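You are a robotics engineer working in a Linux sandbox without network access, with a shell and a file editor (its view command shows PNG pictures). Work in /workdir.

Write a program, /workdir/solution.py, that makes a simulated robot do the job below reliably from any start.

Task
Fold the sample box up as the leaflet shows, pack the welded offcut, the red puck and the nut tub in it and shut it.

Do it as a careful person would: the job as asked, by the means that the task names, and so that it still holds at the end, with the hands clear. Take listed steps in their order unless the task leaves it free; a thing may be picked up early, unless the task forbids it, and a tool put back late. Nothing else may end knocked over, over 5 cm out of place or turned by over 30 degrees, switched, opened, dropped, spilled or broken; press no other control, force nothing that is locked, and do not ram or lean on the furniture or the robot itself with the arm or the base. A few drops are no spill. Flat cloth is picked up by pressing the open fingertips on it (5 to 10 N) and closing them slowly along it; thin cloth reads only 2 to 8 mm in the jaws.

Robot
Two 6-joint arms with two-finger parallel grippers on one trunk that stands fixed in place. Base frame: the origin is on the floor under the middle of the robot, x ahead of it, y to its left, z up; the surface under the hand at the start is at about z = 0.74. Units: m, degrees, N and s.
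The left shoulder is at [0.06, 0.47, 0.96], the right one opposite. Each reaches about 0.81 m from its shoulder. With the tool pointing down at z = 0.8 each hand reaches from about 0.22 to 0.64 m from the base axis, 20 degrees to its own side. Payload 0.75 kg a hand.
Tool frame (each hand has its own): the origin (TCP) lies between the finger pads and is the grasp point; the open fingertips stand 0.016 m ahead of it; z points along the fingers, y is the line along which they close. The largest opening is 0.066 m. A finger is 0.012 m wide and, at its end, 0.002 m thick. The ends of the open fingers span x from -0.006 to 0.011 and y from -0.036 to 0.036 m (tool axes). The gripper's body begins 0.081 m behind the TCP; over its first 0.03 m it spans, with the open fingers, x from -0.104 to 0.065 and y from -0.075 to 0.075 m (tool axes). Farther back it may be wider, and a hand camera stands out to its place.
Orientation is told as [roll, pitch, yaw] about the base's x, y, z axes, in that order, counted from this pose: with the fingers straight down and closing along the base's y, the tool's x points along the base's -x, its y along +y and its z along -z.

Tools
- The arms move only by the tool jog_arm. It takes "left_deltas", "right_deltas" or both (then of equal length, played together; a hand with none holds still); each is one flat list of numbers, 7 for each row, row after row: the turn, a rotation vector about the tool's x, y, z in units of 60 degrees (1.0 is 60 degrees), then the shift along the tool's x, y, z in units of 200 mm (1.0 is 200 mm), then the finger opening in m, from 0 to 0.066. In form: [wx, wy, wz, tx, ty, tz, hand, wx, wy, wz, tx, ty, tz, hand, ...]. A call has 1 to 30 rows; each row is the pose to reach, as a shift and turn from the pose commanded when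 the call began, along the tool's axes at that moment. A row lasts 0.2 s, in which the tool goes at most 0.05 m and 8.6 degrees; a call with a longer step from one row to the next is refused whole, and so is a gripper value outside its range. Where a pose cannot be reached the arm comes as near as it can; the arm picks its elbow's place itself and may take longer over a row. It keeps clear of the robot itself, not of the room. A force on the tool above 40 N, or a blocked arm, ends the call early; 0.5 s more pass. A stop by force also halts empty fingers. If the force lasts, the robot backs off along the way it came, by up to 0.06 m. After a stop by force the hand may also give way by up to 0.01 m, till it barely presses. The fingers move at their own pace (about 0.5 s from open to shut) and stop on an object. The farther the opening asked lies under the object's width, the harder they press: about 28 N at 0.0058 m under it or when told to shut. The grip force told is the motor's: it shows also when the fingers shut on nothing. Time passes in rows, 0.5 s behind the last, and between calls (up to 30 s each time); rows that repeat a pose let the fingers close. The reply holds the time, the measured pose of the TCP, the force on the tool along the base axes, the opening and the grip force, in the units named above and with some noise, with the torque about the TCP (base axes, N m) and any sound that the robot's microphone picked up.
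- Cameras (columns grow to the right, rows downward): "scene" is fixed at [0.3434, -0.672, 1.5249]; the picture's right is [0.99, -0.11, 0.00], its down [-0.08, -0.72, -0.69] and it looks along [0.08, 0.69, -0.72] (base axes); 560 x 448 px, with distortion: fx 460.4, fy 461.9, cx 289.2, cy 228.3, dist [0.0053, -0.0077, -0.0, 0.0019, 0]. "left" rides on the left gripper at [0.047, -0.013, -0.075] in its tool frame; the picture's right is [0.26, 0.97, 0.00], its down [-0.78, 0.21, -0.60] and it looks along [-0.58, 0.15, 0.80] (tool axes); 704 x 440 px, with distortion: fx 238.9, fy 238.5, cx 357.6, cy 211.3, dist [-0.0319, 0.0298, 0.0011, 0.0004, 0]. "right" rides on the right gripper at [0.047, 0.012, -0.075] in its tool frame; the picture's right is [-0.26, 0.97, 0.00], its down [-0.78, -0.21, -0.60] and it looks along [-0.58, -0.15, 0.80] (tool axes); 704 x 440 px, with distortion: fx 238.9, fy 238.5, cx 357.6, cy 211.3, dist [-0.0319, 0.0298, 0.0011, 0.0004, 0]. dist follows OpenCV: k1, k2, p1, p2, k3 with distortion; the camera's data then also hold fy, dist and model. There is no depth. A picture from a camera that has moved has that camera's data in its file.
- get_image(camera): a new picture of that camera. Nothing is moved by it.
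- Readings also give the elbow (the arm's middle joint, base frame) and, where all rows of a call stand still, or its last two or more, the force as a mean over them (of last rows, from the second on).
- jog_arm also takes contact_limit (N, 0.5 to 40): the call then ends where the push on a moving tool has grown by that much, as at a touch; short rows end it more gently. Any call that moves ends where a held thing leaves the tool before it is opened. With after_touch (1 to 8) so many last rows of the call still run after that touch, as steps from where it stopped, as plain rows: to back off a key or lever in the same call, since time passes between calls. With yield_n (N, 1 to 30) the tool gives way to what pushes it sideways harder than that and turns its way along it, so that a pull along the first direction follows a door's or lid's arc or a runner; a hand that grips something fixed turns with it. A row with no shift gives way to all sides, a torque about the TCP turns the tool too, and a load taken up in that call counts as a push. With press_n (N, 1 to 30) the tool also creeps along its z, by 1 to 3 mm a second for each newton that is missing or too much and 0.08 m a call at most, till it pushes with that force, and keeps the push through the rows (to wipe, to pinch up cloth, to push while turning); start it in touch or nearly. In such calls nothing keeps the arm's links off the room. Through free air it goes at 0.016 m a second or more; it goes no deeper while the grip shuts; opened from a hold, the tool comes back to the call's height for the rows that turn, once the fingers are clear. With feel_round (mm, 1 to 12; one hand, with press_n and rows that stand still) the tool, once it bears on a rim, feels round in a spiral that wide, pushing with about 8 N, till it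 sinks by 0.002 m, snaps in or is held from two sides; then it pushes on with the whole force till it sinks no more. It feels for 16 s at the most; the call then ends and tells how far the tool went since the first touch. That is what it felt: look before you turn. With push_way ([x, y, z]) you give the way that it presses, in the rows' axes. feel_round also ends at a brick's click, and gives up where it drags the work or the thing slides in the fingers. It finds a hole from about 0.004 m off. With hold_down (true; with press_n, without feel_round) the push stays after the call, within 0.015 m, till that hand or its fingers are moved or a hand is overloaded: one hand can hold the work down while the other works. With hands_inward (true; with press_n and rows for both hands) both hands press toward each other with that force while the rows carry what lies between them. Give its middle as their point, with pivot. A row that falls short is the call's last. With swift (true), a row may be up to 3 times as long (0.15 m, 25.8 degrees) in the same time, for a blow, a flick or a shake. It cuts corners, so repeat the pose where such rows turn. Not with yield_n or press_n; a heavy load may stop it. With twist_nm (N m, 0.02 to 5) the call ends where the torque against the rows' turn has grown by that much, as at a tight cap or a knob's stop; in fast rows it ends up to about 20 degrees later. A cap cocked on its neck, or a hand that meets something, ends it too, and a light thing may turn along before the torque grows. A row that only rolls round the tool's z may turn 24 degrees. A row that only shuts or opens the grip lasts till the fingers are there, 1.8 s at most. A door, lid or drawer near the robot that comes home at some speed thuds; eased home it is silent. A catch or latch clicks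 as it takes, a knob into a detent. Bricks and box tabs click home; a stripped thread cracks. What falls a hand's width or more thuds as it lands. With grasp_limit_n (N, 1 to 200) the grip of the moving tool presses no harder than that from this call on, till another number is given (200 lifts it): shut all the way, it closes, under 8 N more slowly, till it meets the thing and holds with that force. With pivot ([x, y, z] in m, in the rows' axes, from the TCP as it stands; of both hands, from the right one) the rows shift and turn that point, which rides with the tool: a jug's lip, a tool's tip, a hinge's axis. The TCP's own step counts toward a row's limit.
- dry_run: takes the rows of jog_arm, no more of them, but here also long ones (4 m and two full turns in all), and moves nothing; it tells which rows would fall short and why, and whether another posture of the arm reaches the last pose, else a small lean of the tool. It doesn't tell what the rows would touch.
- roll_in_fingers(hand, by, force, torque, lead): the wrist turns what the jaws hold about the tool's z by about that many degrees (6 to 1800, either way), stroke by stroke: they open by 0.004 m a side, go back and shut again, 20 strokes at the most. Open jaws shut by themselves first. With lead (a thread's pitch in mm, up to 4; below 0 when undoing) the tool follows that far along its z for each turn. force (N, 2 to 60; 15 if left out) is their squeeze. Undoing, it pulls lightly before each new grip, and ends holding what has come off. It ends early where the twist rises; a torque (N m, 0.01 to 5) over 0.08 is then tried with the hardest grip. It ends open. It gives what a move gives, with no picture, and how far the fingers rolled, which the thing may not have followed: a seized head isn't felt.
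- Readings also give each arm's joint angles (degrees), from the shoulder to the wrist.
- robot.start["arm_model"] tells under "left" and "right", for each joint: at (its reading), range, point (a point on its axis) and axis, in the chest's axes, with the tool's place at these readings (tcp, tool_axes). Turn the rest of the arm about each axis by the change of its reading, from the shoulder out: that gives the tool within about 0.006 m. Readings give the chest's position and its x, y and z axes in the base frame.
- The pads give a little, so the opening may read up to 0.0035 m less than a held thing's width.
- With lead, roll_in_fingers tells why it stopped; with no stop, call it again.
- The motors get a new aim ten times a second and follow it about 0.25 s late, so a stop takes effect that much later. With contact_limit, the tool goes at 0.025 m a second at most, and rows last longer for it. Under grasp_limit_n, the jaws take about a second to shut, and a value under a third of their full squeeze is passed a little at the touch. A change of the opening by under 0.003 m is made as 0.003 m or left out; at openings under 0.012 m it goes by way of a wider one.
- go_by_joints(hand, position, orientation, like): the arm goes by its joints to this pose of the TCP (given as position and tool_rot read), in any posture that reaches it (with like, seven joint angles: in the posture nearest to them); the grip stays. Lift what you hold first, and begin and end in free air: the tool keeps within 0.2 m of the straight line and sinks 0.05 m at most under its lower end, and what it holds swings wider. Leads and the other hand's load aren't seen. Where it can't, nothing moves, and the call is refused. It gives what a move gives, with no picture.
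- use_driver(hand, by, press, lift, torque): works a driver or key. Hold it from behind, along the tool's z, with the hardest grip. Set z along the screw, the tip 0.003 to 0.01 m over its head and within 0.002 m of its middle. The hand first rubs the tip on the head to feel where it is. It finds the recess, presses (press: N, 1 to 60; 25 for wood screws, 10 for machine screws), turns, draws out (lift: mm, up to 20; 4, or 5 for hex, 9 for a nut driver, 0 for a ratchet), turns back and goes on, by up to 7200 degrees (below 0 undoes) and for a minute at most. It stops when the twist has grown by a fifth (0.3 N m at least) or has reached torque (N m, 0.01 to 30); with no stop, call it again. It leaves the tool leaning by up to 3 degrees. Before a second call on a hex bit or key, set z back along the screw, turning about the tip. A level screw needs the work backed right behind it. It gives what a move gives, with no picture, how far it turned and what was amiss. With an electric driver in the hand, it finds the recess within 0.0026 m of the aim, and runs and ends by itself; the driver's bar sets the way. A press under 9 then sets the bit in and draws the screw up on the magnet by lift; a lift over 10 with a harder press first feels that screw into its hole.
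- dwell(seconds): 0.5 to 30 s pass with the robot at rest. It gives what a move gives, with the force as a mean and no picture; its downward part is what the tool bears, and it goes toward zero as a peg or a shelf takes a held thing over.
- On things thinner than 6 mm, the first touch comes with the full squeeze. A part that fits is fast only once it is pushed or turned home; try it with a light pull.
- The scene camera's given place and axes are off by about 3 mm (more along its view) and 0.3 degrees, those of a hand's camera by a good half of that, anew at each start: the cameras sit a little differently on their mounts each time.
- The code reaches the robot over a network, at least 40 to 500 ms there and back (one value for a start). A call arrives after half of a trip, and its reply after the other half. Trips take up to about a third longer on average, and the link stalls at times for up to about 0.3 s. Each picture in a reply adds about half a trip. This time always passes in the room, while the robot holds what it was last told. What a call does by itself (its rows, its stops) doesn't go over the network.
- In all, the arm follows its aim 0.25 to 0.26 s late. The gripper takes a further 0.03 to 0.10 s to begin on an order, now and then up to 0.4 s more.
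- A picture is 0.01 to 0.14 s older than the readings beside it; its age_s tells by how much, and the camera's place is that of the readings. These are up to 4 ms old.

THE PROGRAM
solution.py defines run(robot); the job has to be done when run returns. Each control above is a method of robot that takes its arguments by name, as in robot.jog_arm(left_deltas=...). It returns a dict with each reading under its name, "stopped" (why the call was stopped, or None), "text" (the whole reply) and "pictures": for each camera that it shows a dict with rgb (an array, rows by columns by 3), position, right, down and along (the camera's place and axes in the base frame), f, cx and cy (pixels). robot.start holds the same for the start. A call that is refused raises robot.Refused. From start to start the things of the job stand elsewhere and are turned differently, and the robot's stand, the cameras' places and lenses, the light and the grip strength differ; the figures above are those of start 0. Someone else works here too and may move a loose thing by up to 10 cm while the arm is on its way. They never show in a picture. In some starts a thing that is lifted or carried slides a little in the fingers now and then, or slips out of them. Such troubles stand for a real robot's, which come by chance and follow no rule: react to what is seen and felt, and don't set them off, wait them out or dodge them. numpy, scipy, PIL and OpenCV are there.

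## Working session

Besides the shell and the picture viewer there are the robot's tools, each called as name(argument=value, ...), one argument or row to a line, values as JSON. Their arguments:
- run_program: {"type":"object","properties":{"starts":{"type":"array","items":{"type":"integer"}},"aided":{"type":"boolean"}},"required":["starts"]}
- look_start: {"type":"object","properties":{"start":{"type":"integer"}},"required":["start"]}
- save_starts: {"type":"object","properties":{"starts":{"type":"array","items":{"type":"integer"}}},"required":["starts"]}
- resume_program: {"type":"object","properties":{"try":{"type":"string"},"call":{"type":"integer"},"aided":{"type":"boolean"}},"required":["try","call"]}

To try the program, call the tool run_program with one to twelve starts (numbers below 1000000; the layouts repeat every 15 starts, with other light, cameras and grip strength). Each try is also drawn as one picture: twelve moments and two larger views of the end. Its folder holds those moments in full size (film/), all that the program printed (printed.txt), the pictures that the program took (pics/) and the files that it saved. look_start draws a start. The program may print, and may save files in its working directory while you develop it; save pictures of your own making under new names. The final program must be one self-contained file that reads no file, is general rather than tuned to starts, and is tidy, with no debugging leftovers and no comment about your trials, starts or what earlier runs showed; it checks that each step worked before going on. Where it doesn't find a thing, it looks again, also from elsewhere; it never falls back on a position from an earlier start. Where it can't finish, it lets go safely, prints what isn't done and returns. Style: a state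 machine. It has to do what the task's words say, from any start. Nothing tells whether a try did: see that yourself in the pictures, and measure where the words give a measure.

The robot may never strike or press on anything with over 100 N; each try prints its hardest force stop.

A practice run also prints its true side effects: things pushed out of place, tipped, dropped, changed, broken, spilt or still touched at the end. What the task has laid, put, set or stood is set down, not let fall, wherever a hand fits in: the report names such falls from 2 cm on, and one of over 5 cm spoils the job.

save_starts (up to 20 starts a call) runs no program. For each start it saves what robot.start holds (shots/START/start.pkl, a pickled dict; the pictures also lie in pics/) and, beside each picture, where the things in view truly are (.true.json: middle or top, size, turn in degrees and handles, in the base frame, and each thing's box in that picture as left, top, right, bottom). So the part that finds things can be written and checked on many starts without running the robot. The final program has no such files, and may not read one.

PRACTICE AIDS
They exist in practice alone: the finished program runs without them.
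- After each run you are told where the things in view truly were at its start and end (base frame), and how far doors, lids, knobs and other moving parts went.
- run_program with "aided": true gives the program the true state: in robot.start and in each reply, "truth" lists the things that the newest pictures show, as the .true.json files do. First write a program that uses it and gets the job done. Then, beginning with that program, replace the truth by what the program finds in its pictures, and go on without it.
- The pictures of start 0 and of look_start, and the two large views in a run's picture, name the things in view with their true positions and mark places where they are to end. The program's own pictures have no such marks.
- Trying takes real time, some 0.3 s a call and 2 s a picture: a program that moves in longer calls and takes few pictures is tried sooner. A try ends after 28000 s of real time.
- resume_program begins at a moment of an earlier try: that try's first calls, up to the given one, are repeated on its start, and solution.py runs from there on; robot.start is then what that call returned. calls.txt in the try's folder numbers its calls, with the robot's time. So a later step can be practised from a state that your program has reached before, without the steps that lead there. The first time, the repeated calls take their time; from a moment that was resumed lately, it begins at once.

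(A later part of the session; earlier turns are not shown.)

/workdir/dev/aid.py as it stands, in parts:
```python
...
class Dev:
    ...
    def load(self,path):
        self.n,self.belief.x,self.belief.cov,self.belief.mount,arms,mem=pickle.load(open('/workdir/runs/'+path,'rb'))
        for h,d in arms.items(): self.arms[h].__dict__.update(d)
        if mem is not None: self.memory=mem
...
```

```bash
cd /workdir; awk '/^def job/{p=1} p' runs/062_start15/solution.py | head -30; cd dev; time python3 ts.py; python3 - <<'E'
import pickle,numpy as np
for k in range(15):
    s=pickle.load(open(f'/workdir/shots/{k}/start.pkl','rb')); print(k,s['left_position'],s['right_position'],np.round(s['pictures']['scene']['position'],2),end=' | ' if k%2==0 else '\n')
E
```

```text
def job(robot):
    b=D(robot); b.seed(); B=b.belief; data=[]; truth={}
    def shot(cam,tag):
        p=b.picture(cam); truth.update(b.T); data.append(dict(tag=tag,cam=cam,pic=p,q=b.arms[cam].q if cam!='scene' else None))
    for pitch in (-10,18):
        goals={h:Aim([330+2.5*pitch,np.sign(SHOULDER[h][1])*190,1080],rot(-Y*pitch)@FINGERS_DOWN,OPEN) for h in HANDS}
        b.move({h:[g] for h,g in goals.items()},free=True,stay=1)
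        for h in HANDS: shot(h,f's{pitch}')
    b.park(*HANDS); shot('scene','park')
    for name,z in (('welded offcut',752),('red puck',752),('nut tub',754)):
        t=truth[name]; c=vec(*(1000*np.array(t['centre'][:2])),z)
        heads=[t['yaw']+90] if name[0]=='w' else range(0,180,15)
        opts=[]
        for h,hd,lean,flip in itertools.product(HANDS,heads,(0,-10,10,-20,20),(1,-1)):
            a=Aim.tip(c,tool_axes(vec(cos(hd),sin(hd),0),lean,0,flip),OPEN)
            opts.append((b.room(h,[a,a.but(Z*70)],NOTHING),0.3*abs(lean),(h,a)))
        h,a=best(opts,name); b.park(other(h))
        b.travel({h:a.but(Z*70)},TABLE+120); shot(h,name+' 70')
        b.move({h:[a.but(Z*28)]},free=True,stay=1); shot(h,name+' 28')
    pickle.dump(dict(data=data,truth=truth,mount=B.mount),open('data.pkl','wb'))
15 [([2.0, -6.0, -2.0], np.float64(0.32)), ([-10.0, 14.0, -1.0], np.float64(0.16)), ([-1.0, 2.0, -4.0], np.float64(0.94)), ([-39.0, -75.0, 174.0], np.float64(0.9)), ([1.0, 3.0, 0.0], np.float64(0.83))] 2.8
  fit ['165/167', '232/275', '138/140', '165/167', '181/277', '191/281'] [ 1.8 -0.9 -0.2]
   welded 0.10(153,34,59) 0.77(1,1,4) - 0.91(0,1,-1) 0.40(4,1,-1) 0.91(1,-0,0) 0.87(0,-1,0)
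   red pu 0.62(1,2) 0.51(1,-0) - 0.58(1,0) - 0.67(1,-1) 0.69(1,-1)
   nut tu 0.16(2,-1) - 0.32(3,-0) - - 0.51(2,-0) 0.48(1,-1)
   t 1.3 edge [285, 285, 285] 46
19 [([-54.0, -74.0, -177.0], np.float64(0.31)), ([4.0, 24.0, 2.0], np.float64(0.18)), ([-18.0, 10.0, -2.0], np.float64(0.89)), ([6.0, 20.0, 3.0], np.float64(0.92)), ([7.0, -5.0, -0.0], np.float64(0.96))] 2.8
  fit ['287/320', '286/320', '147/148', '149/151', '184/279', '201/279'] [ 7.6 -0.7 -0.3]
   welded 0.21(177,30,-9) 0.69(5,0,-0) 0.36(297,304,60) 0.72(7,-5,1) 0.82(4,-2,1) 0.91(2,-2,-0) 0.40(-71,-97,-4)
   red pu - 0.43(3,-0) 0.62(7,-4) 0.46(8,-1) 0.40(10,-2) 0.69(1,-4) 0.68(0,-3)
   nut tu - - 0.32(9,-0) - - 0.48(7,0) 0.48(7,1)
   t 1.3 edge [340, 340, 340] 45
21 [([-13.0, -6.0, -5.0], np.float64(0.44)), ([5.0, -18.0, -1.0], np.float64(0.59)), ([-18.0, 16.0, -5.0], np.float64(0.83)), ([-3.0, -7.0, 0.0], np.float64(0.93)), ([2.0, 3.0, 0.0], np.float64(0.3))] 2.9
  fit ['113/113', '170/272', '113/113', '109/110', '222/280', '173/281'] [ 4.  -1.8 -0. ]
   welded 0.43(6,-2,2) 0.57(5,-2,5) 0.10(254,158,59) 0.67(5,-1,4) 0.30(3,-1,-15) 0.93(3,-0,0) 0.93(4,-1,1)
   red pu - 0.45(6,-1) - 0.55(5,-4) 0.33(4,2) 0.72(4,-1) 0.72(4,-0)
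   nut tu - - 0.33(3,-4) - - 0.50(2,1) 0.49(2,1)
   t 1.6 edge [290, 290, 290] 47
22 [([-7.0, 15.0, 0.0], np.float64(0.25)), ([15.0, -8.0, 3.0], np.float64(0.29)), ([10.0, 13.0, 25.0], np.float64(0.45)), ([15.0, -3.0, 2.0], np.float64(0.92)), ([-5.0, -5.0, -1.0], np.float64(0.89))] 2.6
  fit ['173/176', '271/276', '173/176', '139/146', '197/279', '185/280'] [  4.5  -0.1 360.1]
   welded 0.02(192,40,49) - 0.19(320,108,8) 0.72(4,-0,0) 0.96(-71,-128,29) 0.93(3,-0,0) 0.90(3,0,0)
   red pu 0.64(4,1) 0.51(3,1) - 0.63(5,-0) 0.47(1,-1) 0.70(4,2) 0.70(4,2)
   nut tu -0.02(5,0) - - - - 0.38(7,0) 0.37(7,0)
   t 2.0 edge [290, 290, 290] 102
26 [([18.0, 34.0, 2.0], np.float64(0.32)), ([-21.0, 58.0, 1.0], np.float64(0.51)), ([15.0, 23.0, 1.0], np.float64(0.89)), ([-21.0, 31.0, 1.0], np.float64(0.97)), ([-0.0, 1.0, -0.0], np.float64(0.7))] 2.8
  fit ['111/113', '229/277', '112/114', '125/126', '217/283', '193/283'] [ -3.5  -6.4 359.7]
   welded 0.67(-6,-5,-4) 0.88(-5,-4,1) - - 0.28(-6,-3,7) 0.92(-6,-3,1) 0.93(-6,-3,1)
   red pu 0.47(-3,-9) 0.46(-7,-5) - 0.58(-4,-8) 0.21(-7,-9) 0.68(-6,-6) 0.67(-6,-6)
   nut tu - - - - - 0.41(1,-3) 0.39(0,-4)
   t 1.2 edge [182, 184, 185] 159
0 [0.2691, 0.1046, 1.0644] [0.3138, -0.1615, 1.0481] [ 0.34 -0.67  1.52] | 1 [0.2628, 0.1214, 1.0706] [0.3327, -0.118, 1.0351] [-0.31  0.32  1.36]
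2 [0.2798, 0.0713, 1.0496] [0.311, -0.1665, 1.063] [ 0.23 -0.79  1.5 ] | 3 [0.3458, 0.0683, 0.9917] [0.4103, -0.2592, 1.034] [-0.45 -0.66  2.16]
4 [0.3276, 0.132, 0.9933] [0.3544, -0.2206, 1.0185] [0.14 0.73 1.38] | 5 [0.3689, 0.1937, 0.9889] [0.3742, -0.1845, 1.0012] [-0.02 -0.14  2.07]
6 [0.3439, 0.0767, 1.0366] [0.3135, -0.1632, 1.0487] [0.29 0.6  1.59] | 7 [0.3362, 0.107, 0.9835] [0.2631, -0.1195, 1.0711] [0.32 0.58 1.65]
8 [0.3387, 0.0982, 1.0259] [0.3758, -0.2591, 1.069] [0.21 0.62 1.46] | 9 [0.3707, 0.191, 0.9917] [0.2691, -0.1042, 1.0687] [ 0.09 -0.72  1.47]
10 [0.2625, 0.1203, 1.0678] [0.4018, -0.1097, 0.9667] [0.08 0.71 1.33] | 11 [0.2823, 0.0605, 1.0684] [0.3693, -0.1929, 0.9904] [0.05 1.03 1.51]
12 [0.2748, 0.0897, 1.0598] [0.317, -0.1543, 1.0428] [0.32 0.59 1.6 ] | 13 [0.3349, 0.1108, 1.0042] [0.3797, -0.2456, 0.9955] [-0.11 -0.52  1.84]
14 [0.2826, 0.0569, 1.0402] [0.3768, -0.2714, 1.0373] [0.19 0.73 1.33] | 
real	0m26.055s
user	0m25.543s
sys	0m0.375s
```

```bash
cd /workdir; ls; ls dev; wc -l dev/*.py
```

```text
dev
p.sh
pics
runs
shots
solution.py
start0
v
__pycache__
aid.py
ba.py
ba2.py
ba_views.pkl
bot.py
cam.py
core.py
dry.py
fing.py
fing2.py
flat.py
head.py
kin.py
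lg.py
lg2.py
lib.py
m1.py
m2.py
m3.py
m4.py
m5.py
m6.py
mock.py
mont.py
roll.py
sight.py
steps.py
steps_old.py
t1.py
t2.py
t3.py
t4.py
true_start_pose.npy
ts.py
    74 dev/aid.py
    23 dev/ba.py
    55 dev/ba2.py
    95 dev/bot.py
    26 dev/cam.py
   765 dev/core.py
    16 dev/dry.py
    52 dev/fing.py
    18 dev/fing2.py
    40 dev/flat.py
    11 dev/head.py
    26 dev/kin.py
    13 dev/lg.py
    12 dev/lg2.py
    71 dev/lib.py
    27 dev/m1.py
    34 dev/m2.py
     8 dev/m3.py
    11 dev/m4.py
    10 dev/m5.py
    12 dev/m6.py
    39 dev/mock.py
    10 dev/mont.py
    31 dev/roll.py
   166 dev/sight.py
   485 dev/steps.py
   236 dev/steps_old.py
     9 dev/t1.py
    11 dev/t2.py
    22 dev/t3.py
    16 dev/t4.py
    29 dev/ts.py
  2453 total
```

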